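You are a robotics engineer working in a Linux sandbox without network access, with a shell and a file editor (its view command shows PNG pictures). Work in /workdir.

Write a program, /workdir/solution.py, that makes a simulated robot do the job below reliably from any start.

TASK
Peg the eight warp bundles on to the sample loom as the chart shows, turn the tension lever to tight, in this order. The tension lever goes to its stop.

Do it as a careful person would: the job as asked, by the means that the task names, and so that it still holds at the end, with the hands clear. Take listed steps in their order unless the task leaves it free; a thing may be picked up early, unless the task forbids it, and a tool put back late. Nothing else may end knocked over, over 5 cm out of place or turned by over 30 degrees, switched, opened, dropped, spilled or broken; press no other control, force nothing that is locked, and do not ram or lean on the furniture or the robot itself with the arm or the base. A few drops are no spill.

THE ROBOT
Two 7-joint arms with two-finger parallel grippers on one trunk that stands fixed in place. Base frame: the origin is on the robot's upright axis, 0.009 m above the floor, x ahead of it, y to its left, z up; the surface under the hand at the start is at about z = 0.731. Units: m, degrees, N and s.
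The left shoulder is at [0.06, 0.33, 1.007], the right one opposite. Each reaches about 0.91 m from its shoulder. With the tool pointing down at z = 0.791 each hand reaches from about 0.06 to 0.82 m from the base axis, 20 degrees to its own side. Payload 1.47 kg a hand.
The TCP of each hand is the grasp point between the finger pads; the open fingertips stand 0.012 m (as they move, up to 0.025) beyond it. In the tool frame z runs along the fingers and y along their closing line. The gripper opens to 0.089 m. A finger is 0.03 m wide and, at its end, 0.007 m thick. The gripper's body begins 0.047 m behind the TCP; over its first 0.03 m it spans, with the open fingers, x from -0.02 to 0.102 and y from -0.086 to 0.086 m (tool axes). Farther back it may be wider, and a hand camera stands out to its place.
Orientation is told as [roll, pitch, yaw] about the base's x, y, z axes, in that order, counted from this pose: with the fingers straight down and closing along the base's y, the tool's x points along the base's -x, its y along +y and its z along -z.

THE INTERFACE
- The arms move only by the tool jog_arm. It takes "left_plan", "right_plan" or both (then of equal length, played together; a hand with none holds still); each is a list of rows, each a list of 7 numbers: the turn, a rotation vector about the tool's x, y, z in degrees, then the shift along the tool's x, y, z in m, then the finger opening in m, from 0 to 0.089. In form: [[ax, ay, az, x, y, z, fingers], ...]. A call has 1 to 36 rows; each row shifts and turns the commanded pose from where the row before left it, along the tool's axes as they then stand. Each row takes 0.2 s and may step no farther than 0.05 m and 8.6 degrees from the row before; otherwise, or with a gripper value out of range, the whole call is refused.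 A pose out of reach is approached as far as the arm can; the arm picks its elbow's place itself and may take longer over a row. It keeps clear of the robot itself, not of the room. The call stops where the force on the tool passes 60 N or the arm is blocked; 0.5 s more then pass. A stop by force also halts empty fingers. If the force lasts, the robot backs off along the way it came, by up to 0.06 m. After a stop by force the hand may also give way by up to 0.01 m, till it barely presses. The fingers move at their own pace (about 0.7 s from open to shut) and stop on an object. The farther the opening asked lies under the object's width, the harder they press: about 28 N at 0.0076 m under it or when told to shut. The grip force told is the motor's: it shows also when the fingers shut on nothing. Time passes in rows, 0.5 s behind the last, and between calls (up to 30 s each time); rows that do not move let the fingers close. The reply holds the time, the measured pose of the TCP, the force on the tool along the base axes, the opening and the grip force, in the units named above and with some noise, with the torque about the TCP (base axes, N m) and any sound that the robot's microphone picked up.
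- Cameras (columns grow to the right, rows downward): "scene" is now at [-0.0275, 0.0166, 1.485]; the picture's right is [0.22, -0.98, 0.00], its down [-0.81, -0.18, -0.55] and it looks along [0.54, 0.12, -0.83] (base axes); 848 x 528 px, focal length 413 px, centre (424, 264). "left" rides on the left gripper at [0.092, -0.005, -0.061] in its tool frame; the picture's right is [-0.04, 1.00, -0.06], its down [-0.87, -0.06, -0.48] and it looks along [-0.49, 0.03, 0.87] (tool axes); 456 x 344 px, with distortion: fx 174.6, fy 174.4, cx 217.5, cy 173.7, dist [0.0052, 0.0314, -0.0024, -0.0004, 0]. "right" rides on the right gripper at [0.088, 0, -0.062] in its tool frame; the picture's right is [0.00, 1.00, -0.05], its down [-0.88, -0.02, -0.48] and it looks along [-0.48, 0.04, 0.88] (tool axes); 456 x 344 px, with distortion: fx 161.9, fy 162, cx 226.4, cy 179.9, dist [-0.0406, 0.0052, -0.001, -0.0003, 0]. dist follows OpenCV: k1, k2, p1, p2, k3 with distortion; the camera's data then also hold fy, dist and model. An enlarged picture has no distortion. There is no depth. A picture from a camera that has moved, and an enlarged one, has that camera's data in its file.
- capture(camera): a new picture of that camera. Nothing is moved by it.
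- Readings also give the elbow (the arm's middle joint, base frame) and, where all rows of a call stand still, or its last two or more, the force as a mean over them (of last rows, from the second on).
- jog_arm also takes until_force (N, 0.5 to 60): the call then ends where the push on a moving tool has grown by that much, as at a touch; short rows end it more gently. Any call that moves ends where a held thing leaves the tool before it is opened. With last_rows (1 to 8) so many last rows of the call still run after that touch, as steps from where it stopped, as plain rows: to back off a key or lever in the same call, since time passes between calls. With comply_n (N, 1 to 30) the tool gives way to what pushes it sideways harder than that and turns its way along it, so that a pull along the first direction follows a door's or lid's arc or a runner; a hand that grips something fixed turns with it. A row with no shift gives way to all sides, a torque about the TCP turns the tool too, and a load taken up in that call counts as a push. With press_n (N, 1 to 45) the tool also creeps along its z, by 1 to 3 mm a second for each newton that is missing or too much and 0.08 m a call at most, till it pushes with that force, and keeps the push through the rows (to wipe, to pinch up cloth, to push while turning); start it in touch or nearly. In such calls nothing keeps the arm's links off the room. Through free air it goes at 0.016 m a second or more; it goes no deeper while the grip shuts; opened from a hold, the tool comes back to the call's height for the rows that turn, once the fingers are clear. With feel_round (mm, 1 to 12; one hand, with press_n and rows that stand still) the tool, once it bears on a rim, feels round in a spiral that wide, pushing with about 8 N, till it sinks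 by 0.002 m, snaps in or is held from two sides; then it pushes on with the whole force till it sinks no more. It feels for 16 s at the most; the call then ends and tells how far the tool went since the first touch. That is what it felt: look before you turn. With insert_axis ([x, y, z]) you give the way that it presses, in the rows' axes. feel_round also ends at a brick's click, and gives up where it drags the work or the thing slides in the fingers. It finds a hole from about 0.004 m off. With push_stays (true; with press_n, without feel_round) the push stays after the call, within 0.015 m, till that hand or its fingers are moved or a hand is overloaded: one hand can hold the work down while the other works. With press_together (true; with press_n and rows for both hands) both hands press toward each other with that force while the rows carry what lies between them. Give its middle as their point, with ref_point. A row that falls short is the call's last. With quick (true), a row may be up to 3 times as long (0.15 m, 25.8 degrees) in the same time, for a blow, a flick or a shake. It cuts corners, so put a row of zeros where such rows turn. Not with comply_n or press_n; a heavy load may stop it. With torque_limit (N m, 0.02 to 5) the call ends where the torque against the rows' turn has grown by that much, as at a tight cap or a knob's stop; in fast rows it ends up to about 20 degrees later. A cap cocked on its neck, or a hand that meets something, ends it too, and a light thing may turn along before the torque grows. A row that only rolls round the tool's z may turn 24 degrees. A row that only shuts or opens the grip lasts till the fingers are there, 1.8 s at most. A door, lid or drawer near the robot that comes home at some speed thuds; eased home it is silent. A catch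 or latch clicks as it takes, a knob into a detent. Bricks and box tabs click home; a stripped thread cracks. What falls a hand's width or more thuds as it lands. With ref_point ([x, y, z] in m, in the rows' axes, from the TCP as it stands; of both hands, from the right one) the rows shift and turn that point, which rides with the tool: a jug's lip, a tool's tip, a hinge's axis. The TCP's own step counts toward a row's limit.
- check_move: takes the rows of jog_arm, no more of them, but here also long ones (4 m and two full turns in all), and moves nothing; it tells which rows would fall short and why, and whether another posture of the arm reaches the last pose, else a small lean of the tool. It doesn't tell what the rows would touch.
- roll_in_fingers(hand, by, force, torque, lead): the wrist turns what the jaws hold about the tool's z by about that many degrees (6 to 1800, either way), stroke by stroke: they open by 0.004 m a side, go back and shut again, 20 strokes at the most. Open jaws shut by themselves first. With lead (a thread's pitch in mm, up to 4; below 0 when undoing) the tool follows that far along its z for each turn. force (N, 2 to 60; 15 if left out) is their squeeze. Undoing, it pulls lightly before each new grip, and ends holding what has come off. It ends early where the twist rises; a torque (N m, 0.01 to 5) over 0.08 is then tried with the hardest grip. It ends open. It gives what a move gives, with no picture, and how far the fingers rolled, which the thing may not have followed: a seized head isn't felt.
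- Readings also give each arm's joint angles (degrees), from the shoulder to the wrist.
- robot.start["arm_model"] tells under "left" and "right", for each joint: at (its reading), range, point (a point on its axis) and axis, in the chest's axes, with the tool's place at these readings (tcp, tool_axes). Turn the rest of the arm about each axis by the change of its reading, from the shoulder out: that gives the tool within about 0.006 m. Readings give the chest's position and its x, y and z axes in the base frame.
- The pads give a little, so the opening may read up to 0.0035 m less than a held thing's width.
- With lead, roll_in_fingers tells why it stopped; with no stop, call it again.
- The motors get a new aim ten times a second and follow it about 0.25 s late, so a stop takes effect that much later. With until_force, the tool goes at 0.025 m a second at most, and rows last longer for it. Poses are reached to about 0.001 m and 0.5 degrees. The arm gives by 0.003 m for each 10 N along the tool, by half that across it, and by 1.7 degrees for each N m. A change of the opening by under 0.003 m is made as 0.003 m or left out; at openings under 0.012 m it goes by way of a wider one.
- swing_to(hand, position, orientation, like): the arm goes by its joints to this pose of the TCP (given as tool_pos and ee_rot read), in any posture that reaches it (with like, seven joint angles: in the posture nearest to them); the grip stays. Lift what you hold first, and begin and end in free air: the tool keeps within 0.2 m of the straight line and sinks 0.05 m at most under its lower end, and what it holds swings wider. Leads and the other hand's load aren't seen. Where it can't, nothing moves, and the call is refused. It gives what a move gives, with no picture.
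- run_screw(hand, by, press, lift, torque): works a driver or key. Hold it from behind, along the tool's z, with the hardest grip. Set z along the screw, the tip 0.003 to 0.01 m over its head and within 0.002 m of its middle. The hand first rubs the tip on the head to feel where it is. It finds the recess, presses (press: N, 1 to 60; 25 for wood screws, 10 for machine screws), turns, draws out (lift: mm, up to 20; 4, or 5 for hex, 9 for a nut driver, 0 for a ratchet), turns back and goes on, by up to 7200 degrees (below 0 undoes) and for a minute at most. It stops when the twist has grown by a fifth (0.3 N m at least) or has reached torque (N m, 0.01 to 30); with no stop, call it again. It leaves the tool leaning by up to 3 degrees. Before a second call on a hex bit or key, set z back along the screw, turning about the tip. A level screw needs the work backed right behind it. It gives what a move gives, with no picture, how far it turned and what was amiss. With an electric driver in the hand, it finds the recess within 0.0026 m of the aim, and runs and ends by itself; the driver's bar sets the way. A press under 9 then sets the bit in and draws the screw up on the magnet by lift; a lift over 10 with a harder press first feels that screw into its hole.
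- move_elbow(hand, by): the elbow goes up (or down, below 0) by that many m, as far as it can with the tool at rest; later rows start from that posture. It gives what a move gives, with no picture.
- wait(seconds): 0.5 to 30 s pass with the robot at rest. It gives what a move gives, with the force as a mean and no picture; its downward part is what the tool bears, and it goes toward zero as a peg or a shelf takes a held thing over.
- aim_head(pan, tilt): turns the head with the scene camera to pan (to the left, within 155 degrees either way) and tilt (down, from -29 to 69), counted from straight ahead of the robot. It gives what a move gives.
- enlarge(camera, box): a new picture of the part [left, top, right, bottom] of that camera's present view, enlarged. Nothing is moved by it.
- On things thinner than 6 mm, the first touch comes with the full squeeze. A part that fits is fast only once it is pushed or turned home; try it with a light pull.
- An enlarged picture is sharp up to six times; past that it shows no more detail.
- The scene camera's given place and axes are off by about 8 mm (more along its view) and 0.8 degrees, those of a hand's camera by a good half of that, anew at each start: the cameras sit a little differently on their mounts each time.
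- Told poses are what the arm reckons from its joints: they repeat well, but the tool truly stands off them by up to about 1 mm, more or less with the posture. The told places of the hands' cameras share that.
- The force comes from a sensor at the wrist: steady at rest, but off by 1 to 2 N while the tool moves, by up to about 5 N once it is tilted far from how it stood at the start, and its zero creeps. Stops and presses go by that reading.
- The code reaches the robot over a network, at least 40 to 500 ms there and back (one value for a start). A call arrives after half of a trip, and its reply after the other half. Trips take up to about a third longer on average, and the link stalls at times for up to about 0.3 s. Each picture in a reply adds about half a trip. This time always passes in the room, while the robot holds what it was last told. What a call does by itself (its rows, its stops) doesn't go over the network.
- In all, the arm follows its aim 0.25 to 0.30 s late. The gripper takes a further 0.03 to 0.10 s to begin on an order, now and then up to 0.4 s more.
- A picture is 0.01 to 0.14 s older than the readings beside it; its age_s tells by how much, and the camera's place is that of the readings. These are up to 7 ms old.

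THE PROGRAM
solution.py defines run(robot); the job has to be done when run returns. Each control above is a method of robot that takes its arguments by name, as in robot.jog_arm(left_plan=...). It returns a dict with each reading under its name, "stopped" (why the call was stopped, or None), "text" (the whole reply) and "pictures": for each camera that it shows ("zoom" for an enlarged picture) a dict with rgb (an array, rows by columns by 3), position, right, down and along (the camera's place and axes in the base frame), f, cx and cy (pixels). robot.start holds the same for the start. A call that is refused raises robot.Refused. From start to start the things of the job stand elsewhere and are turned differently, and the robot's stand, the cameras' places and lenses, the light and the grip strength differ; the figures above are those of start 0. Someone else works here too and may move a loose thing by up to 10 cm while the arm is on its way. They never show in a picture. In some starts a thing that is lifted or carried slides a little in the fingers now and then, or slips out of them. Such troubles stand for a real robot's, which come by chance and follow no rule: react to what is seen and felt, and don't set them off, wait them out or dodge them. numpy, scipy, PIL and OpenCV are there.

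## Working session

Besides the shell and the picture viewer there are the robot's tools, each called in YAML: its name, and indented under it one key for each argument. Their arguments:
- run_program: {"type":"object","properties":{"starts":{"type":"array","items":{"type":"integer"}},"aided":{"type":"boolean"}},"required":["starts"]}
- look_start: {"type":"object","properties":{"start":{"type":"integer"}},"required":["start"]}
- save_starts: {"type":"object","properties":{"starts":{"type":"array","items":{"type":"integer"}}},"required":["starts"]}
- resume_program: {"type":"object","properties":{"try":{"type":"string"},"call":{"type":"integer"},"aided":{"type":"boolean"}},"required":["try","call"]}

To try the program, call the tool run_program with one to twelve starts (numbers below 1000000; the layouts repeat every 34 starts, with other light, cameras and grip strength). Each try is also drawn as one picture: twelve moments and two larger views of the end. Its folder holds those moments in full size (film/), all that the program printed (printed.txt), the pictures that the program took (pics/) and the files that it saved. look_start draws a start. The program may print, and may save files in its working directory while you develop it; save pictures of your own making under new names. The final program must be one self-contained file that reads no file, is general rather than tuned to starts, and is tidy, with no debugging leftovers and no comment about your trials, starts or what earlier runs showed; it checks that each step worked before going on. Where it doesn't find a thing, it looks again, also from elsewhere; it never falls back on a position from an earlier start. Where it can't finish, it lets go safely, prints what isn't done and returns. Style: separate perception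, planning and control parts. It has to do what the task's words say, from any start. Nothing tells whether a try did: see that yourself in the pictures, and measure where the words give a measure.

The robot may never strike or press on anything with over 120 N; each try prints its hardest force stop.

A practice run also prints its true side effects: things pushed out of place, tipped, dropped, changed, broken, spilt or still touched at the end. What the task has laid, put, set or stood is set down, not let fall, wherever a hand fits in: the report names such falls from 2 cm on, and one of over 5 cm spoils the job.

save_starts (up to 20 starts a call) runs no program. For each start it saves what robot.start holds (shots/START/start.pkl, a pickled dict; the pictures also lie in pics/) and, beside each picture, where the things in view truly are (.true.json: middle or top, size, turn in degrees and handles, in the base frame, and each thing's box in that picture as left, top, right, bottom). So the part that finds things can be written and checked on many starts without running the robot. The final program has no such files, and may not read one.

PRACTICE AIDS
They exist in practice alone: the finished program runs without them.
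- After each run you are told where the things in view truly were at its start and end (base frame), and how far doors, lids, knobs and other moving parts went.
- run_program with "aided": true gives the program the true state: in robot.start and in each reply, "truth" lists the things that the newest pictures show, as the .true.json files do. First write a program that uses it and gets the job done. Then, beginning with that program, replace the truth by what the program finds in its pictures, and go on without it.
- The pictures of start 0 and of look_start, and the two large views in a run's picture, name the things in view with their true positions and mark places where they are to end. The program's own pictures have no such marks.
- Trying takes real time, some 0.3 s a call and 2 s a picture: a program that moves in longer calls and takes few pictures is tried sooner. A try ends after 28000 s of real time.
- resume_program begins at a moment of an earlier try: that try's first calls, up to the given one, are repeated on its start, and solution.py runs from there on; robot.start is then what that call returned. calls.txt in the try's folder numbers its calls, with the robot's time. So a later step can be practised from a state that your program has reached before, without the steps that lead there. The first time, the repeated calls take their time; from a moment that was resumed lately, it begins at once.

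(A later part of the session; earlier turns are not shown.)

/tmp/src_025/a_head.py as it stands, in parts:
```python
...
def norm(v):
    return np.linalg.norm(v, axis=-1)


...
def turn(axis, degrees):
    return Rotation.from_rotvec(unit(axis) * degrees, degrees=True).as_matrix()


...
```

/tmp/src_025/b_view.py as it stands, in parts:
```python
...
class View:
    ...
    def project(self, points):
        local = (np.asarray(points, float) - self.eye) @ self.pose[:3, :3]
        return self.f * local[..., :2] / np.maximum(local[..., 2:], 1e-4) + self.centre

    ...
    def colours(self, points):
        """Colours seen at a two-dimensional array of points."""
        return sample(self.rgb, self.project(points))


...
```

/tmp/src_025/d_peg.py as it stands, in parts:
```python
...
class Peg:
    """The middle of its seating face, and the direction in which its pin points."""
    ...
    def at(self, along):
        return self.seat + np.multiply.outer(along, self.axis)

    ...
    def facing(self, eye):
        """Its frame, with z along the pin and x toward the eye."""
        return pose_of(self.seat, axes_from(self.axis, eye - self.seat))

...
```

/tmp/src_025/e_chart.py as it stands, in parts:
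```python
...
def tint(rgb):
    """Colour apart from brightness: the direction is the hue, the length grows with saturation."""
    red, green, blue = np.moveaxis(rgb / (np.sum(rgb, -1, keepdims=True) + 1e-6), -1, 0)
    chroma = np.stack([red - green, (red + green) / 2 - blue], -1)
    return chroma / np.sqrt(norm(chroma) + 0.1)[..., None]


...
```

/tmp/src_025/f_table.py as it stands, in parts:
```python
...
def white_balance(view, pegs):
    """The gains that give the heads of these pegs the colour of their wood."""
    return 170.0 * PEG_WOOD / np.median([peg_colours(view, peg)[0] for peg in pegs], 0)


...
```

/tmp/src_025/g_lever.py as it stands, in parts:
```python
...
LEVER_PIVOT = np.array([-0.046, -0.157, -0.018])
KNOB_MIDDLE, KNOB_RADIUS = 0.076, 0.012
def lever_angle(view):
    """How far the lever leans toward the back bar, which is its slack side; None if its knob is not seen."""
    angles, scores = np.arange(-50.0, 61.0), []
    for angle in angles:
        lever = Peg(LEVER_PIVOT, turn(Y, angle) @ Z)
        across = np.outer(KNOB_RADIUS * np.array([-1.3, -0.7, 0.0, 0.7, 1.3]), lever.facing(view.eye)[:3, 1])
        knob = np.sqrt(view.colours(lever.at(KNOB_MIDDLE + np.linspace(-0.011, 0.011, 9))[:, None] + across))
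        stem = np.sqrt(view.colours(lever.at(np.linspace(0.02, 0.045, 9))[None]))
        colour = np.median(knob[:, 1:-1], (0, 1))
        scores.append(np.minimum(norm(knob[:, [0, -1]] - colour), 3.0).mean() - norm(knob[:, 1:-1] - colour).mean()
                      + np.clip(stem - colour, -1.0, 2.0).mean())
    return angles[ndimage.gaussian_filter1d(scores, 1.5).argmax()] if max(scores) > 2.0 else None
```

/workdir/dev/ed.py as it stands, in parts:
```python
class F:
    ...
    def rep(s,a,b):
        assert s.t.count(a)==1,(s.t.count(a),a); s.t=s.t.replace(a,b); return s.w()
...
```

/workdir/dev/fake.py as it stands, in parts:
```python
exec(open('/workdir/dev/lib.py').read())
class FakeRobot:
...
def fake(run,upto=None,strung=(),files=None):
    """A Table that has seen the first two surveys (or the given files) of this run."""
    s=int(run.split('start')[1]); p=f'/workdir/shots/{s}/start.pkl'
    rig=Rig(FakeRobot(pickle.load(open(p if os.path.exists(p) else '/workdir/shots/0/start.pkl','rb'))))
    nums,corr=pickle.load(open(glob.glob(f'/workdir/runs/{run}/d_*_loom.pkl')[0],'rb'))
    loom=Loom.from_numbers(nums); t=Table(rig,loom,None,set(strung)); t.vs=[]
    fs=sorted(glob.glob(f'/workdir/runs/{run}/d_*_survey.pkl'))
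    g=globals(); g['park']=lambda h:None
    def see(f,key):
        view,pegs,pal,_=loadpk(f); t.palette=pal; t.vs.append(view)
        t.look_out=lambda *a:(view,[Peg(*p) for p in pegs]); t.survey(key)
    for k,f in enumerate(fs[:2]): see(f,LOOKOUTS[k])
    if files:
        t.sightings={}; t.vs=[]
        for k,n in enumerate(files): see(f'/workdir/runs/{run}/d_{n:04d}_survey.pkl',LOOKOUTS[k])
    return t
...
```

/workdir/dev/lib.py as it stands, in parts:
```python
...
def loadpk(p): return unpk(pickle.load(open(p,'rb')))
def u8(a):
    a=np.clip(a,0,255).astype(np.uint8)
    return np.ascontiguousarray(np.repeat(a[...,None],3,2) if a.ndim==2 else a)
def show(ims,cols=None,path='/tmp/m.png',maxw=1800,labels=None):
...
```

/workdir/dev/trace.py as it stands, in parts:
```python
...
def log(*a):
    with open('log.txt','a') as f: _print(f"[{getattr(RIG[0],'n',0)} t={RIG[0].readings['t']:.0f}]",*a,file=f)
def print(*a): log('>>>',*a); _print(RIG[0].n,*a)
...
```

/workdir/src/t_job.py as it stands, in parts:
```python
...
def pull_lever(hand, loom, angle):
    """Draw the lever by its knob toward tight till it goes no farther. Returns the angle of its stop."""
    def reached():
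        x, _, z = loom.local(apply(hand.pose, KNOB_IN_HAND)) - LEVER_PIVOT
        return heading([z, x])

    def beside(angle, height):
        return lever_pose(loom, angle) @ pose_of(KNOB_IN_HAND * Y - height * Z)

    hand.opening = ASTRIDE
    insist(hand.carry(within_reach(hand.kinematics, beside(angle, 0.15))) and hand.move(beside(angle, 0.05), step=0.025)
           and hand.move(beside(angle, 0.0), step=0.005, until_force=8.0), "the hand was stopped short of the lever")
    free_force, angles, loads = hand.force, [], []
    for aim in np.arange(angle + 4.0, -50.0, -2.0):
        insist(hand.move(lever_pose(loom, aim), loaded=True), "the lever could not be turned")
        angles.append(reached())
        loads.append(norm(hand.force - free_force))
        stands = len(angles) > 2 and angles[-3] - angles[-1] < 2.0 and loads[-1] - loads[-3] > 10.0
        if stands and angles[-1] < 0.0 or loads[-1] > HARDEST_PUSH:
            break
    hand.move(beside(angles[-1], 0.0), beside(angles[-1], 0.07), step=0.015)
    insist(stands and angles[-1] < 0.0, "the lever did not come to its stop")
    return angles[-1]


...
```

View /workdir/runs/026_start13/film.png

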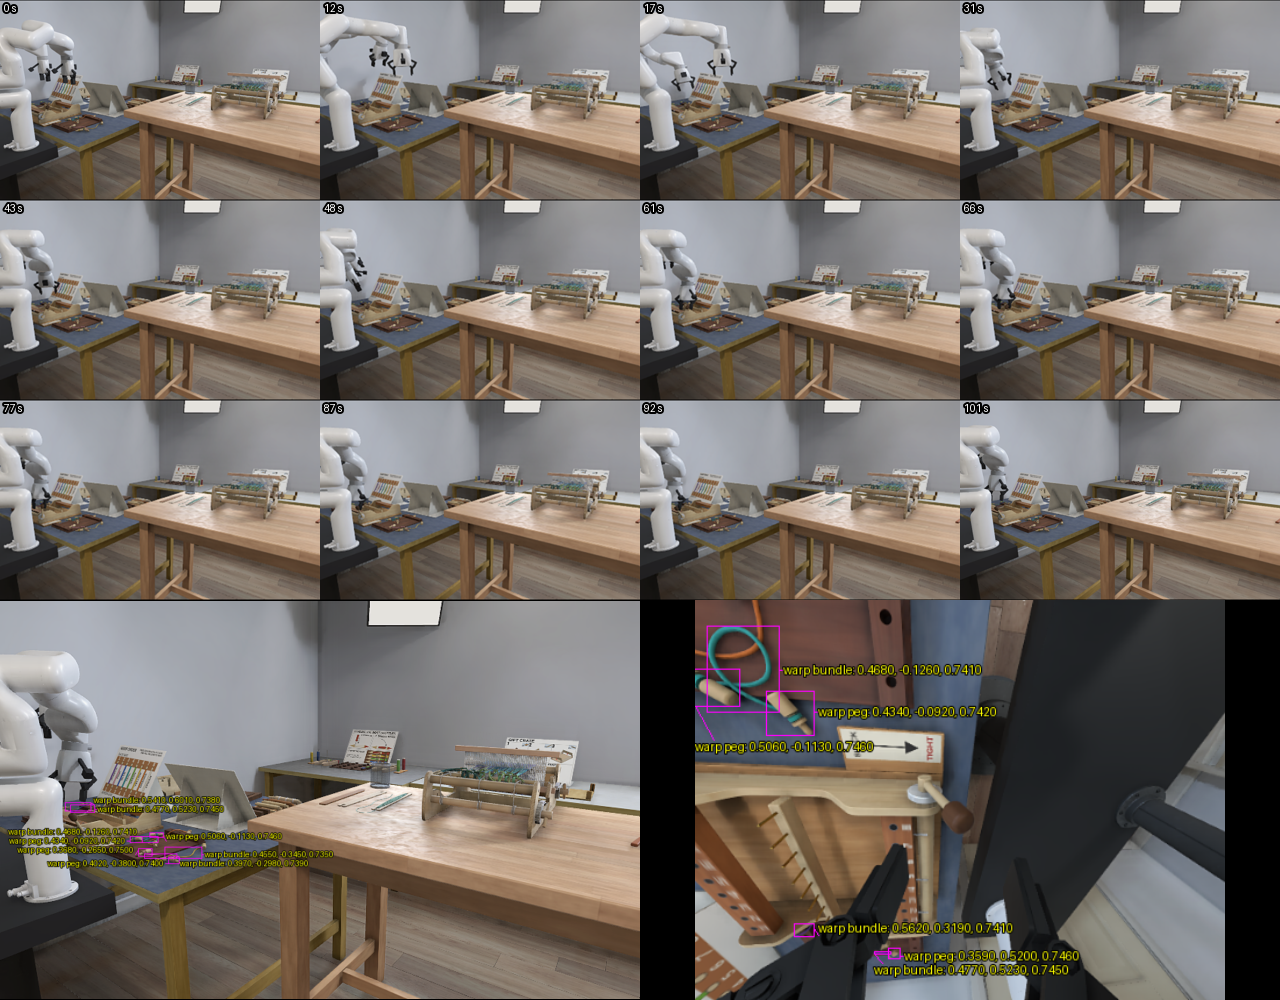

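```bash
cd /workdir && python3 - <<'E'
exec(open('dev/ed.py').read())
F('t').rep("stands = len(angles) > 2 and angles[-3] - angles[-1] < 2.0 and loads[-1] - loads[-3] > 10.0","stands = len(angles) > 5 and angles[-6] - angles[-1] < 3.5 and loads[-1] - loads[-6] > 8.0")
E
cat src/b_view.py src/d_peg.py src/e_chart.py; for k in inspect seek look_again; do grep -h "seek $k" runs/02[45]*/log.txt | awk '{print $5}' | python3 -c "
import sys,numpy as np; a=np.array([float(x) for x in sys.stdin]); print('$k',len(a),np.percentile(a,[0,1,2,5,10,50]))"; done; grep -hE "Setback|NOT SEATED|PRESS|LET GO|HOOKED|FAILED|hole None|astray|blocked|thud|laid down" runs/025*/log.txt | sed 's/^\[[^]]*\] *//' | cut -c1-32 | sed 's/[-0-9.\[ ]*$//' | sort | uniq -c | sort -rn | head -30
```

```text
# ======================================================================================
# Perception: pictures
# ======================================================================================

@dataclass
class View:
    """A picture without distortion; the pose's axes are its right, down and along."""
    rgb: np.ndarray
    pose: np.ndarray
    f: float
    centre: np.ndarray

    @property
    def eye(self):
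        return self.pose[:3, 3]

    def seen_from(self, pose):
        return View(self.rgb, pose, self.f, self.centre)

    def within(self, frame):
        """The same picture, for points given in this frame."""
        return self.seen_from(inverse(frame) @ self.pose)

    def project(self, points):
        local = (np.asarray(points, float) - self.eye) @ self.pose[:3, :3]
        return self.f * local[..., :2] / np.maximum(local[..., 2:], 1e-4) + self.centre

    def rays(self, pixels):
        flat = (np.asarray(pixels, float) - self.centre) / self.f
        return unit(np.concatenate([flat, np.ones_like(flat[..., :1])], -1) @ self.pose[:3, :3].T)

    def on_level(self, pixels, z):
        rays = self.rays(pixels)
        return self.eye + rays * ((z - self.eye[2]) / rays[..., 2])[..., None]

    def shows(self, points, margin=0.0):
        pixels = self.project(points)
        return np.all((pixels >= margin) & (pixels <= np.array(self.rgb.shape[1::-1]) - 1 - margin), -1)

    def colours(self, points):
        """Colours seen at a two-dimensional array of points."""
        return sample(self.rgb, self.project(points))


def sample(image, pixels):
    return cv2.remap(image, np.clip(pixels, -9.0, 9999.0).astype(np.float32), None, cv2.INTER_LINEAR,
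                     borderMode=cv2.BORDER_REPLICATE)


def blur(image, sigma):
    return cv2.GaussianBlur(image.astype(np.float32), (0, 0), sigma)


def disc(radius):
    ticks = np.arange(-int(radius), int(radius) + 1)
    return (norm(lattice(ticks, ticks)) <= radius).astype(np.uint8)


def peaks(score, spacing, least):
    """Row and column of the local maxima, best first."""
    found = np.argwhere((score >= ndimage.maximum_filter(score, spacing)) & (score > least))
    return found[np.argsort(-score[tuple(found.T)])]


def camera_pose(picture):
    axes = np.column_stack([picture["right"], picture["down"], picture["along"]])
    return pose_of(picture["position"], Rotation.from_matrix(axes).as_matrix())


def view_of(picture):
    return View(picture["rgb"].astype(np.float32), camera_pose(picture), float(picture["f"]),
                np.array([picture["cx"], picture["cy"]]) - 0.5)


def stitch(whole, parts):
    """One sharp view from a wide picture and enlargements of its parts, evened out in exposure."""
    scale = min(part.f for part in parts) / whole.f

    def spread(view, image):
        zoom = scale * whole.f / view.f
        matrix = np.column_stack([zoom * np.eye(2), scale * whole.centre - zoom * view.centre])
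        return cv2.warpAffine(image, matrix, tuple(int(scale * (n - 1)) for n in whole.rgb.shape[1::-1]))

    base = spread(whole, whole.rgb)
    rgb = base.copy()
    for part in parts:
        inside = cv2.erode(spread(part, np.ones(part.rgb.shape[:2], np.float32)), disc(3)) > 0.99
        sharp = spread(part, part.rgb)[inside]
        ranks = np.linspace(1, 99, 15)
        levels = [np.r_[0.0, np.percentile(pixels, ranks), 400.0] for pixels in (sharp, base[inside])]
        rgb[inside] = np.interp(sharp, *levels)
    return View(rgb, whole.pose, scale * whole.f, scale * whole.centre)


# ======================================================================================
# Perception: one peg
# ======================================================================================

# Along a peg's axis, counted from the face of its flange that seats on a bar.
PIN_TIP, FLANGE_BACK, BAND, HEAD_FOOT, HEAD_END = 0.014, -0.003, -0.007, -0.012, -0.032
PIN_RADIUS, BAND_RADIUS, PEG_RADIUS = 0.004, 0.0073, 0.008
HEAD_MIDDLE = (HEAD_FOOT + HEAD_END) / 2

# Place along the axis, radius, and whether the ring shows as a sharp edge.
PEG_RINGS = np.array([
    (HEAD_END, 0.006, 0), (HEAD_END + 0.0006, 0.0074, 0), (HEAD_END + 0.002, PEG_RADIUS, 0),
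    (HEAD_FOOT, PEG_RADIUS, 1), (BAND - 0.0019, 0.004, 0), (BAND - 0.0018, BAND_RADIUS, 1),
    (BAND + 0.0018, BAND_RADIUS, 1), (BAND + 0.0019, 0.004, 0), (FLANGE_BACK - 0.0001, 0.004, 0),
    (FLANGE_BACK, PEG_RADIUS, 1), (0.0, PEG_RADIUS, 1), (0.0001, PIN_RADIUS, 0),
    (PIN_TIP - 0.002, PIN_RADIUS, 0), (PIN_TIP, 0.0027, 1)])

# How far from a peg's edges those of a picture are looked for, round by round.
ROUGH_REACHES, FINE_REACHES = (0.003, 0.003, 0.002, 0.0015), (0.0011, 0.0011, 0.0008, 0.0006)


@dataclass
class Peg:
    """The middle of its seating face, and the direction in which its pin points."""
    seat: np.ndarray
    axis: np.ndarray

    def at(self, along):
        return self.seat + np.multiply.outer(along, self.axis)

    def moved(self, pose):
        return Peg(apply(pose, self.seat), pose[:3, :3] @ self.axis)

    @property
    def ends(self):
        return self.at([HEAD_END, PIN_TIP])

    def facing(self, eye):
        """Its frame, with z along the pin and x toward the eye."""
        return pose_of(self.seat, axes_from(self.axis, eye - self.seat))

    def gap(self, other):
        return float(norm(self.ends - other.ends).max())


def peg_edges(peg, eye, inner):
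    """Points and directions of the peg's outline as seen from the eye; with `inner`, of its other edges too."""
    frame = peg.facing(eye)
    eye = apply(inverse(frame), eye)
    along, radius, sharp = PEG_RINGS.T
    angles = np.linspace(0.0, 2 * np.pi, 28, endpoint=False)
    spokes = np.column_stack([np.cos(angles), np.sin(angles), 0 * angles])
    rings = radius[:, None, None] * spokes + along[:, None, None] * Z
    slopes = np.vstack([[0.0, 1.0], np.diff(PEG_RINGS[:, :2], axis=0), [0.0, -1.0]])
    faces = slopes[:, 0, None, None] * spokes - slopes[:, 1, None, None] * Z
    before, after = (np.sum(face * (eye - rings), -1) > 0 for face in (faces[:-1], faces[1:]))
    outer = (along < HEAD_FOOT) | (along >= 0.0) & (radius != PIN_RADIUS) | (along > 0.01)
    shown = (before != after) & outer[:, None] | (before | after) & (inner * sharp[:, None] > 0)
    points, directions = [rings[shown]], [np.broadcast_to(np.cross(Z, spokes), rings.shape)[shown]]
    for first, last, r in ((HEAD_END + 0.003, HEAD_FOOT, PEG_RADIUS), (FLANGE_BACK + 0.001, 0.0, PEG_RADIUS),
                           (0.001, PIN_TIP - 0.0015, PIN_RADIUS)):
        for side in (-1.0, 1.0):
            cosine = min(r / max(eye[0], 1e-6), 1.0)
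            line = r * np.array([cosine, side * np.sqrt(1 - cosine ** 2), 0.0]) + np.outer(np.arange(first, last, 0.0012), Z)
            points.append(line)
            directions.append(0 * line + Z)
    points, directions = np.vstack(points), np.vstack(directions)
    sight = points[:, None] + unit(eye - points)[:, None] * np.geomspace(0.0007, 0.045, 30)[:, None]
    clear = np.all(norm(sight[..., :2]) > np.interp(sight[..., 2], along, radius, 0.0, 0.0) - 0.0001, 1)
    return apply(frame, points[clear]), directions[clear] @ frame[:3, :3].T


def match_edges(view, peg, reach):
    """Points of the peg's edges, their normals in the picture, the nearest real edges, and how distinct these are."""
    points, directions = peg_edges(peg, view.eye, inner=reach < 0.0012)
    pixels = view.project(points)
    normals = unit(view.project(points + 1e-4 * directions) - pixels) @ [[0.0, 1.0], [-1.0, 0.0]]
    reach = max(reach * view.f / norm(peg.seat - view.eye), 1.5)
    steps = np.linspace(-1.0, 1.0, 41) * reach
    half = max(0.8, reach / 20)
    ahead, behind = (np.sqrt(sample(view.rgb, pixels[:, None] + (steps + d)[:, None] * normals[:, None]) + 4.0)
                     for d in (half, -half))
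    change = ndimage.gaussian_filter1d(norm(ahead - behind), 10.0 / reach, axis=1)
    best = np.argmax(change * np.exp(-0.7 * (steps / reach) ** 2), 1)
    distinct = np.clip(change[np.arange(len(best)), best] - 0.5, 0.0, 1.0)
    return points, normals, pixels + steps[best, None] * normals, distinct * view.shows(points, 2) * (best % 40 > 0)


def snap_peg(views, peg, expect, reaches):
    """Draw the peg's edges on to those near them in the pictures; returns the peg and the share that fit."""
    for reach in reaches:
        matches = [match_edges(view, peg, reach) for view in views]
        frame = peg.facing(views[0].eye)

        def motion(five):
            tilt = Rotation.from_rotvec(np.r_[five[3:], 0.0] / 0.02).as_matrix()
            return frame @ pose_of(five[:3], tilt) @ inverse(frame)

        def misses(five):
            moved = motion(five)
            gaps = [np.sum((view.project(apply(moved, points)) - found) * normals, 1) * norm(peg.seat - view.eye) / view.f
                    for view, (points, normals, found, _) in zip(views, matches)]
            return np.concatenate([np.concatenate(gaps) / reach, five / 0.02, expect(peg.moved(moved))])

        distinct = np.concatenate([match[3] for match in matches])
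        edges, five = slice(len(distinct)), np.zeros(5)
        now = misses(five)
        slopes = np.column_stack([(misses(d) - now) / 1e-5 for d in 1e-5 * np.eye(5)])
        weights = np.ones(len(now))
        for _ in range(5):
            weights[edges] = distinct / np.sqrt(1.0 + (3.0 * (now + slopes @ five)[edges]) ** 2)
            five = -np.linalg.lstsq(slopes * weights[:, None], now * weights, rcond=None)[0]
        peg = peg.moved(motion(five))
    return peg, float(np.mean(distinct * np.exp(-(reach * (now + slopes @ five)[edges] / 0.0004) ** 2)))


def fit_peg(views, guess, expect=lambda peg: []):
    """The peg near this guess that suits the pictures best, and how well it does (0 to 1).

    `expect` gives a peg's misses against what else is known of it, in standard deviations.
    The rings at its neck are easily taken for each other, so the fit starts from several tilts and shifts.
    """
    rough, _ = snap_peg(views, guess, expect, ROUGH_REACHES)
    fits = []
    for origin, tilt, slide in [(guess, 0, 0.0), *itertools.product([rough], range(-20, 21, 10), (-0.0017, 0.0, 0.0017))]:
        axis = turn(origin.facing(views[0].eye)[:3, 1], tilt) @ origin.axis
        peg, share = snap_peg(views, Peg(origin.at(HEAD_FOOT + slide) - HEAD_FOOT * axis, axis), expect, FINE_REACHES)
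        fits.append((peg, share - 0.005 * np.sum(np.square(expect(peg)))))
    return max(fits, key=lambda fit: fit[1])


def refit_held(view, held):
    """A peg in the fingers as the hand's own camera shows it, which tells little along the peg's axis."""
    def as_known(peg):
        return [*(peg.axis - held.axis) / 0.03, (peg.seat - held.seat) @ held.axis / 0.001]

    shifts = lattice(np.arange(-0.006, 0.0061, 0.0008), [-0.0007, 0.0007], [0.0]).reshape(-1, 3)
    peg, share = max((snap_peg([view], held.moved(pose_of(shift)), as_known, FINE_REACHES) for shift in shifts),
                     key=lambda fit: fit[1])
    return peg if share > 0.4 else held


def is_seated(view, hole):
    """Whether a peg is seen to stand right down in this hole."""
    def upright(peg):
        return [*(peg.seat - hole)[:2] / 0.0005, *peg.axis[:2] / 0.03]

    peg, share = max((fit_peg([view], Peg(hole + gap * Z, -Z), upright) for gap in (0.0, 0.005)), key=lambda fit: fit[1])
    return share > 0.4 and peg.seat[2] - hole[2] < 0.004


def seek_peg(view, guesses, reach, expect=lambda peg: []):
    """Search the picture for a peg turned like one of the guesses and within reach of it."""
    grain = 0.0005
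    depth = (guesses[0].seat - view.eye) @ view.pose[:3, 2]
    zoom = depth / grain / view.f
    tones = blur(np.sqrt(cv2.resize(view.rgb, None, fx=zoom, fy=zoom, interpolation=cv2.INTER_AREA) + 4.0), 0.7)
    down, right = np.gradient(tones, axis=(0, 1))
    span = int(reach / grain)
    edges = [np.pad(blur(np.clip(2.5 * norm(np.cos(a) * right + np.sin(a) * down) - 0.3, 0.0, 1.0), 1.0), 2 * span)
             for a in np.arange(8) * np.pi / 8]
    edges = [edge - 0.7 * edges[k - 4] for k, edge in enumerate(edges)]
    candidates = []
    for guess in guesses:
        points, directions = peg_edges(guess, view.eye, inner=True)
        pixels = view.project(points)
        kinds = np.round(heading((view.project(points + 1e-4 * directions) - pixels).T) / 22.5 + 4).astype(int) % 8
        corners = np.clip(np.round(zoom * pixels) + span, 0, np.array(edges[0].shape[::-1]) - 2 * span).astype(int)
        score = sum(edges[k][i:i + 2 * span, j:j + 2 * span] for k, (j, i) in zip(kinds, corners)) / len(points)
        for i, j in peaks(score, 9, 0.0)[:2]:
            candidates.append((score[i, j], guess.moved(pose_of(view.pose[:3, :2] @ [j - span, i - span] * grain))))
    best = [peg for _, peg in sorted(candidates, key=lambda candidate: -candidate[0])[:4]]
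    return max((fit_peg([view], peg, expect) for peg in best + guesses[:1]), key=lambda fit: fit[1])


# ======================================================================================
# Perception: the chart and its colours
# ======================================================================================

PEG_WOOD = np.array([1.0, 0.85, 0.68])


def tint(rgb):
    """Colour apart from brightness: the direction is the hue, the length grows with saturation."""
    red, green, blue = np.moveaxis(rgb / (np.sum(rgb, -1, keepdims=True) + 1e-6), -1, 0)
    chroma = np.stack([red - green, (red + green) / 2 - blue], -1)
    return chroma / np.sqrt(norm(chroma) + 0.1)[..., None]


def nearest_lane(rgb, palette):
    """The lane whose colour this is, and how far off it is."""
    gaps = norm(tint(rgb)[..., None, :] - tint(palette))
    return gaps.argmin(-1), gaps.min(-1)


def ladders(view):
    """Outlines of shapes on bright ground that enclose a row of large cells, as the chart's drawing does."""
    whiteness = blur(view.rgb, 0.5).min(-1)
    whiteness /= cv2.dilate(blur(whiteness, 1.5), disc(22)) + 1.0
    for level in np.arange(0.9, 0.5, -0.04):
        ink = cv2.dilate((whiteness < level).astype(np.uint8), disc(1))
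        outlines, family = cv2.findContours(ink, cv2.RETR_CCOMP, cv2.CHAIN_APPROX_NONE)
        areas = np.array([cv2.contourArea(outline) for outline in outlines])
        for k in np.flatnonzero((areas > 0.015 * ink.size) & (areas < 0.8 * ink.size)):
            if np.sum((family[0, :, 3] == k) & (areas > 0.02 * areas[k])) >= LANES - 3:
                yield outlines[k]


def square_on(view, outline):
    """The drawing between the outer corners of its two bars, seen from the front; None if it has no bars."""
    inside = cv2.drawContours(np.zeros(view.rgb.shape[:2], np.uint8), [outline], 0, 1, -1)
    tints = tint(blur(view.rgb, 0.6))
    rim = cv2.erode(inside, disc(3)) > cv2.erode(inside, disc(7))
    bars = cv2.morphologyEx(inside * (norm(tints - np.median(tints[rim], 0)) < 0.12), cv2.MORPH_OPEN, disc(1.5))
    if bars.sum() < 0.1 * inside.sum():
        return None
    corners = cv2.approxPolyN(cv2.findNonZero(bars).astype(np.float32), 4).reshape(-1, 2)
    rays = view.rays(corners)
    up, right, _ = ((rays - rays.mean(0)) @ axes_from(rays.mean(0), Z)).T
    clockwise = corners[np.argsort(np.arctan2(right, up) % (2 * np.pi))]
    matrix = cv2.getPerspectiveTransform(clockwise, np.float32([[400, 0], [400, 200], [0, 200], [0, 0]]))
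    return cv2.warpPerspective(view.rgb, matrix, (400, 200))


def read_chart(view):
    """The colours of lanes 1 to 8 against the white of the paper; None if the chart is not in view."""
    for outline in ladders(view):
        drawing = square_on(view, outline)
        if drawing is None:
            continue
        across = np.median(drawing[np.r_[48:64, 136:152]], 0)
        dots = ndimage.gaussian_filter1d(drawing[np.r_[29:37, 164:172]].mean((0, 2)), 4.0)
        stripes = max((np.linspace(first, last, LANES).round().astype(int)
                       for first in range(20, 37) for last in range(365, 382)), key=lambda columns: dots[columns].sum())
        paper = np.median(across[stripes[:, None] + np.arange(-18, -12)], 1)
        palette = np.median(across[stripes[:, None] + np.arange(-2, 3)], 1) / (paper + 1.0)
        is_plain = norm(tint(paper) - tint(paper).mean(0)).max() < 0.06
        is_dotted = np.all(dots[stripes] > 1.15 * dots[stripes - 18])
        if is_plain and is_dotted and min(norm(a - b) for a, b in itertools.combinations(tint(palette), 2)) > 0.1:
            return palette
    return None


inspect 341 [0.38 0.68 0.7  0.73 0.76 0.8 ]
seek 1097 [0.29 0.54 0.62 0.7  0.73 0.82]
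look_again 162 [0.74   0.7622 0.7922 0.81   0.84   0.89  ]
      8 laid down
      8 >>> Setback: the loom's holes co
      8 >>> Setback: the lever could not
      2 ! astray measure_loom right
      1 hole None
      1 HOOKED
      1 >>> Setback: the lever went back
```

```bash
cd /workdir && cat > /tmp/c.py <<'E'
exec(open('/workdir/dev/lib.py').read())
import re
src=open('/workdir/src/g_lever.py').read().replace("return angles[ndimage.gaussian_filter1d(scores, 1.5).argmax()] if max(scores) > 2.0 else None","a=angles[ndimage.gaussian_filter1d(scores, 1.5).argmax()]; return int(a),round(float(max(scores)),1),round(float(np.array(scores)[abs(angles-a)>10].max()),1)")
exec(src)
for run in sorted(glob.glob('/workdir/runs/02[456]_start*')):
    fs=sorted(glob.glob(run+'/d_*_survey.pkl')); out=[]
    if fs:
        view,pegs,pal,_=loadpk(fs[0]); pal=pal*white_balance(view,[Peg(*p) for p in pegs])
        cs=[np.array(m.split(),float) for m in re.findall(r'\] inspect \[([^\]]*)\]',open(run+'/log.txt').read())]
        g=[np.sort(norm(tint(c)-tint(pal)))[:2] for c in cs]
        out=['pal',round(min(norm(a - b) for a, b in itertools.combinations(tint(pal), 2)),2), g and max(g,key=lambda x:x[0]/x[1]).round(2), 'setup calls',fs[0][-15:-11]]
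    print(run[-11:],*out,[lever_angle(loadpk(f)) for f in sorted(glob.glob(run+'/d_*_lever.pkl'))[:2]])
E
python3 /tmp/c.py; grep -c chart runs/026*/log.txt
```

```text
024_start13 []
024_start15 pal 0.22 [0.04 0.22] setup calls 0038 [(35, 4.3, 3.1), (-24, 4.2, 2.4)]
024_start16 pal 0.21 [0.04 0.23] setup calls 0035 [(33, 4.1, 3.2), (-25, 3.6, 2.3)]
024_start17 pal 0.21 [0.06 0.2 ] setup calls 0037 [(35, 4.2, 3.2), (-25, 3.7, 2.4)]
024_start18 []
024_start19 pal 0.2 [0.07 0.16] setup calls 0035 [(35, 4.0, 2.8), (-23, 3.7, 2.4)]
024_start20 []
024_start21 pal 0.21 [0.06 0.34] setup calls 0035 [(33, 3.8, 2.9), (-25, 3.2, 2.6)]
024_start22 pal 0.22 [0.04 0.21] setup calls 0035 [(35, 3.8, 2.6), (-25, 3.0, 2.5)]
024_start23 pal 0.2 [0.07 0.18] setup calls 0035 [(38, 3.9, 2.8), (-26, 3.0, 2.9)]
/024_start3 pal 0.2 [0.06 0.19] setup calls 0035 [(34, 4.0, 2.7), (-26, 3.4, 2.7)]
/024_start5 pal 0.19 [0.08 0.17] setup calls 0035 [(34, 4.0, 2.8), (-25, 3.1, 2.2)]
025_start13 pal 0.2 [0.06 0.18] setup calls 0036 [(36, 4.1, 3.0), (-24, 3.6, 2.6)]
025_start18 pal 0.2 [0.04 0.19] setup calls 0035 [(35, 4.2, 3.1), (-25, 3.6, 2.2)]
025_start20 pal 0.21 [0.08 0.2 ] setup calls 0035 [(34, 3.8, 2.5), (-25, 2.7, 1.9)]
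025_start21 pal 0.22 [0.05 0.2 ] setup calls 0037 [(34, 3.8, 2.7), (-17, 3.3, 2.6)]
025_start35 []
025_start36 pal 0.2 [0.05 0.16] setup calls 0035 [(35, 4.2, 2.7), (-25, 3.3, 2.5)]
025_start38 pal 0.19 [0.08 0.16] setup calls 0035 [(35, 4.1, 2.9), (-25, 3.4, 2.4)]
025_start40 pal 0.21 [0.08 0.29] setup calls 0036 [(34, 4.2, 3.0), (-25, 3.3, 2.4)]
025_start41 pal 0.2 [0.05 0.21] setup calls 0035 [(34, 4.1, 2.9), (-25, 3.0, 2.2)]
025_start42 pal 0.19 [0.06 0.17] setup calls 0035 [(36, 4.0, 2.6), (-25, 3.1, 2.7)]
025_start43 pal 0.21 [0.07 0.21] setup calls 0035 [(35, 4.3, 2.9), (-24, 3.4, 2.4)]
025_start51 pal 0.21 [0.04 0.23] setup calls 0035 [(34, 4.1, 2.9), (-25, 3.3, 2.3)]
026_start13 [(35, 4.1, 3.1)]
026_start21 [(34, 3.6, 2.7)]
026_start35 [(34, 4.1, 3.2)]
026_start44 pal 0.21 [] setup calls 0088 [(36, 4.1, 2.7), (-24, 3.4, 2.1)]
026_start45 [(34, 4.0, 2.9)]
026_start46 [(34, 4.0, 3.0)]
runs/026_start13/log.txt:1
runs/026_start21/log.txt:1
runs/026_start35/log.txt:1
runs/026_start44/log.txt:1
runs/026_start45/log.txt:1
runs/026_start46/log.txt:1
```

```bash
cd /workdir && cat > /tmp/c.py <<'E'
exec(open('/workdir/dev/lib.py').read())
src=open('/workdir/src/g_lever.py').read().replace("return angles[ndimage.gaussian_filter1d(scores, 1.5).argmax()] if max(scores) > 2.0 else None","return np.array(scores)")
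exec(src); ims=[]
for run in ('024_start23','025_start42','025_start20'):
    for f in sorted(glob.glob('/workdir/runs/'+run+'/d_*_lever.pkl'))[:2]:
        v=loadpk(f); s=lever_angle(v); im=u8(v.rgb)
        cv2.polylines(im,[np.column_stack([np.arange(len(s))*4,200-s*40]).astype(np.int32)],False,(0,255,0)); ims.append(im)
show(ims[::2]+ims[1::2],3)
E
rm /tmp/m.png; python3 /tmp/c.py
```

```text
(no output)
```

View /tmp/m.png

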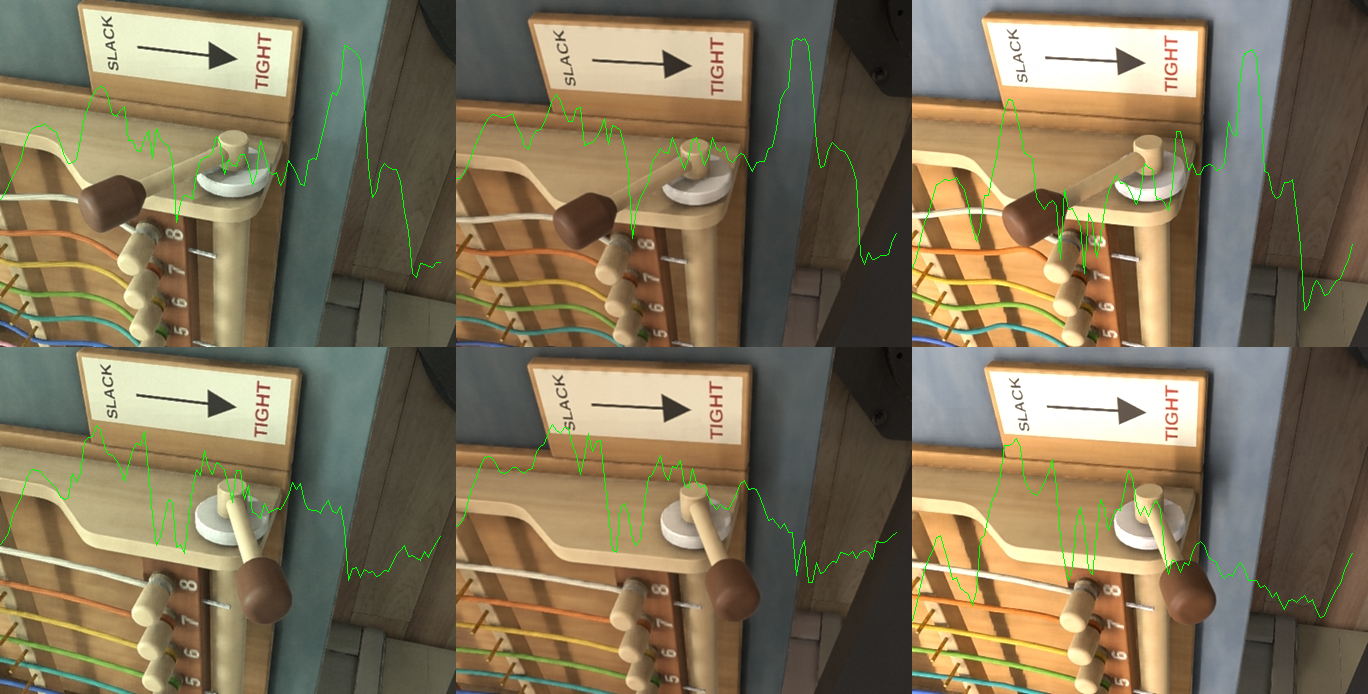

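```bash
cd /workdir && cat > /tmp/c.py <<'E'
exec(open('/workdir/dev/lib.py').read())
angles=np.arange(-50.0,61.0); D=[]
for f in sorted(glob.glob('/workdir/runs/02[3456]*/d_*_lever.pkl')):
    view=loadpk(f); a=lever_angle(view); F=[]
    for angle in angles:
        lever = Peg(LEVER_PIVOT, turn(Y, angle) @ Z)
        across = np.outer(KNOB_RADIUS * np.array([-1.3, -0.7, 0.0, 0.7, 1.3]), lever.facing(view.eye)[:3, 1])
        raw=view.colours(lever.at(KNOB_MIDDLE + np.linspace(-0.011, 0.011, 9))[:, None] + across); knob = np.sqrt(raw)
        stem = np.sqrt(view.colours(lever.at(np.linspace(0.02, 0.045, 9))[None]))
        colour = np.median(knob[:, 1:-1], (0, 1)); t=tint(raw); tc=np.median(t[:,1:-1],(0,1))
        F.append([np.minimum(norm(knob[:, [0, -1]] - colour), 3.0).mean(), -norm(knob[:, 1:-1] - colour).mean(), np.clip(stem - colour, -1.0, 2.0).mean(),
           np.minimum(norm(t[:,[0,-1]]-tc),0.15).mean()*10, -norm(t[:,1:-1]-tc).mean()*10, np.clip(t[:,1:-1,0],-1,0.25).mean()*10, np.clip(stem - colour, -1.0, 4.0).mean()])
    D.append((a,np.array(F),f))
print(len(D))
res=[]
for w in itertools.product((0,1),(0,1,2),(0,1),(0,1,2),(0,1,2),(0,1,2),(0,1)):
    if not any(w) or w[2] and w[6]: continue
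    m=[];top=[];oth=[]
    for a,F,f in D:
        s=ndimage.gaussian_filter1d(F@w,1.5); top.append(s[abs(angles-a)<4].max()); oth.append(s[abs(angles-a)>7].max()); m.append((top[-1]-oth[-1])/s.std())
    res.append((round(min(m),2),round(np.median(m),2),w,round(min(top),1),round(max(oth),1)))
for r in sorted(res)[::-1][:12]: print(*r)
print([r for r in res if r[2]==(1,1,1,0,0,0,0)])
E
python3 /tmp/c.py
```

```text
55
0.03 1.33 (1, 1, 0, 0, 0, 1, 0) 2.2 3.2
0.02 0.8 (1, 1, 1, 0, 0, 0, 0) 2.5 3.0
0.0 1.62 (1, 2, 1, 0, 0, 1, 0) 2.1 3.2
-0.03 1.37 (1, 2, 0, 0, 0, 2, 0) 1.7 4.1
-0.04 0.84 (0, 1, 0, 0, 0, 0, 1) 1.3 2.0
-0.04 0.01 (0, 0, 1, 0, 0, 0, 0) 2.0 2.0
-0.06 1.59 (1, 2, 0, 1, 0, 1, 0) 1.5 2.6
-0.06 1.57 (0, 2, 1, 0, 0, 1, 0) -0.6 0.4
-0.06 0.93 (1, 2, 0, 0, 0, 0, 1) 1.8 2.9
-0.06 0.46 (0, 0, 0, 0, 0, 0, 1) 3.2 4.0
-0.07 1.27 (1, 1, 1, 0, 1, 0, 0) 2.0 2.4
-0.08 0.88 (1, 1, 0, 0, 0, 0, 1) 4.1 4.9
[(np.float64(0.02), np.float64(0.8), (1, 1, 1, 0, 0, 0, 0), np.float64(2.5), np.float64(3.0))]
```

```bash
cd /workdir && cat >> /tmp/c.py <<'E'
w=(1, 2, 1, 0, 0, 1, 0); ims=[]; L=[]
for a,F,f in D:
    s=ndimage.gaussian_filter1d(F@w,1.5); L.append((s[abs(angles-a)<4].max()-s[abs(angles-a)>7].max(),a,angles[s.argmax()],s.max(),f,s))
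for m,a,b,top,f,s in sorted(L,key=lambda x:x[0])[:6]:
    print(round(m,2),a,b,round(top,1),f[14:]); v=loadpk(f); im=u8(v.rgb)
    lever = Peg(LEVER_PIVOT, turn(Y, b) @ Z)
    across = np.outer(KNOB_RADIUS * np.array([-1.3, -0.7, 0.0, 0.7, 1.3]), lever.facing(v.eye)[:3, 1])
    for p in v.project(lever.at(KNOB_MIDDLE + np.linspace(-0.011, 0.011, 9))[:, None] + across).reshape(-1,2): cv2.circle(im,tuple(p.astype(int)),1,(255,255,0),-1)
    cv2.polylines(im,[np.column_stack([np.arange(len(s))*4,200-s*30]).astype(np.int32)],False,(0,255,0)); ims.append(im)
show(ims,3)
E
rm /tmp/m.png; python3 /tmp/c.py | tail -6
```

```text
0.0 -17.0 -24.0 3.3 025_start21/d_0751_lever.pkl
0.13 -25.0 -24.0 3.4 024_start21/d_0846_lever.pkl
0.15 -25.0 -25.0 3.4 025_start21/d_0769_lever.pkl
0.29 -24.0 -24.0 3.4 025_start21/d_0755_lever.pkl
0.44 -25.0 -25.0 2.4 024_start5/d_0990_lever.pkl
0.52 -26.0 -25.0 2.1 024_start23/d_0903_lever.pkl
```

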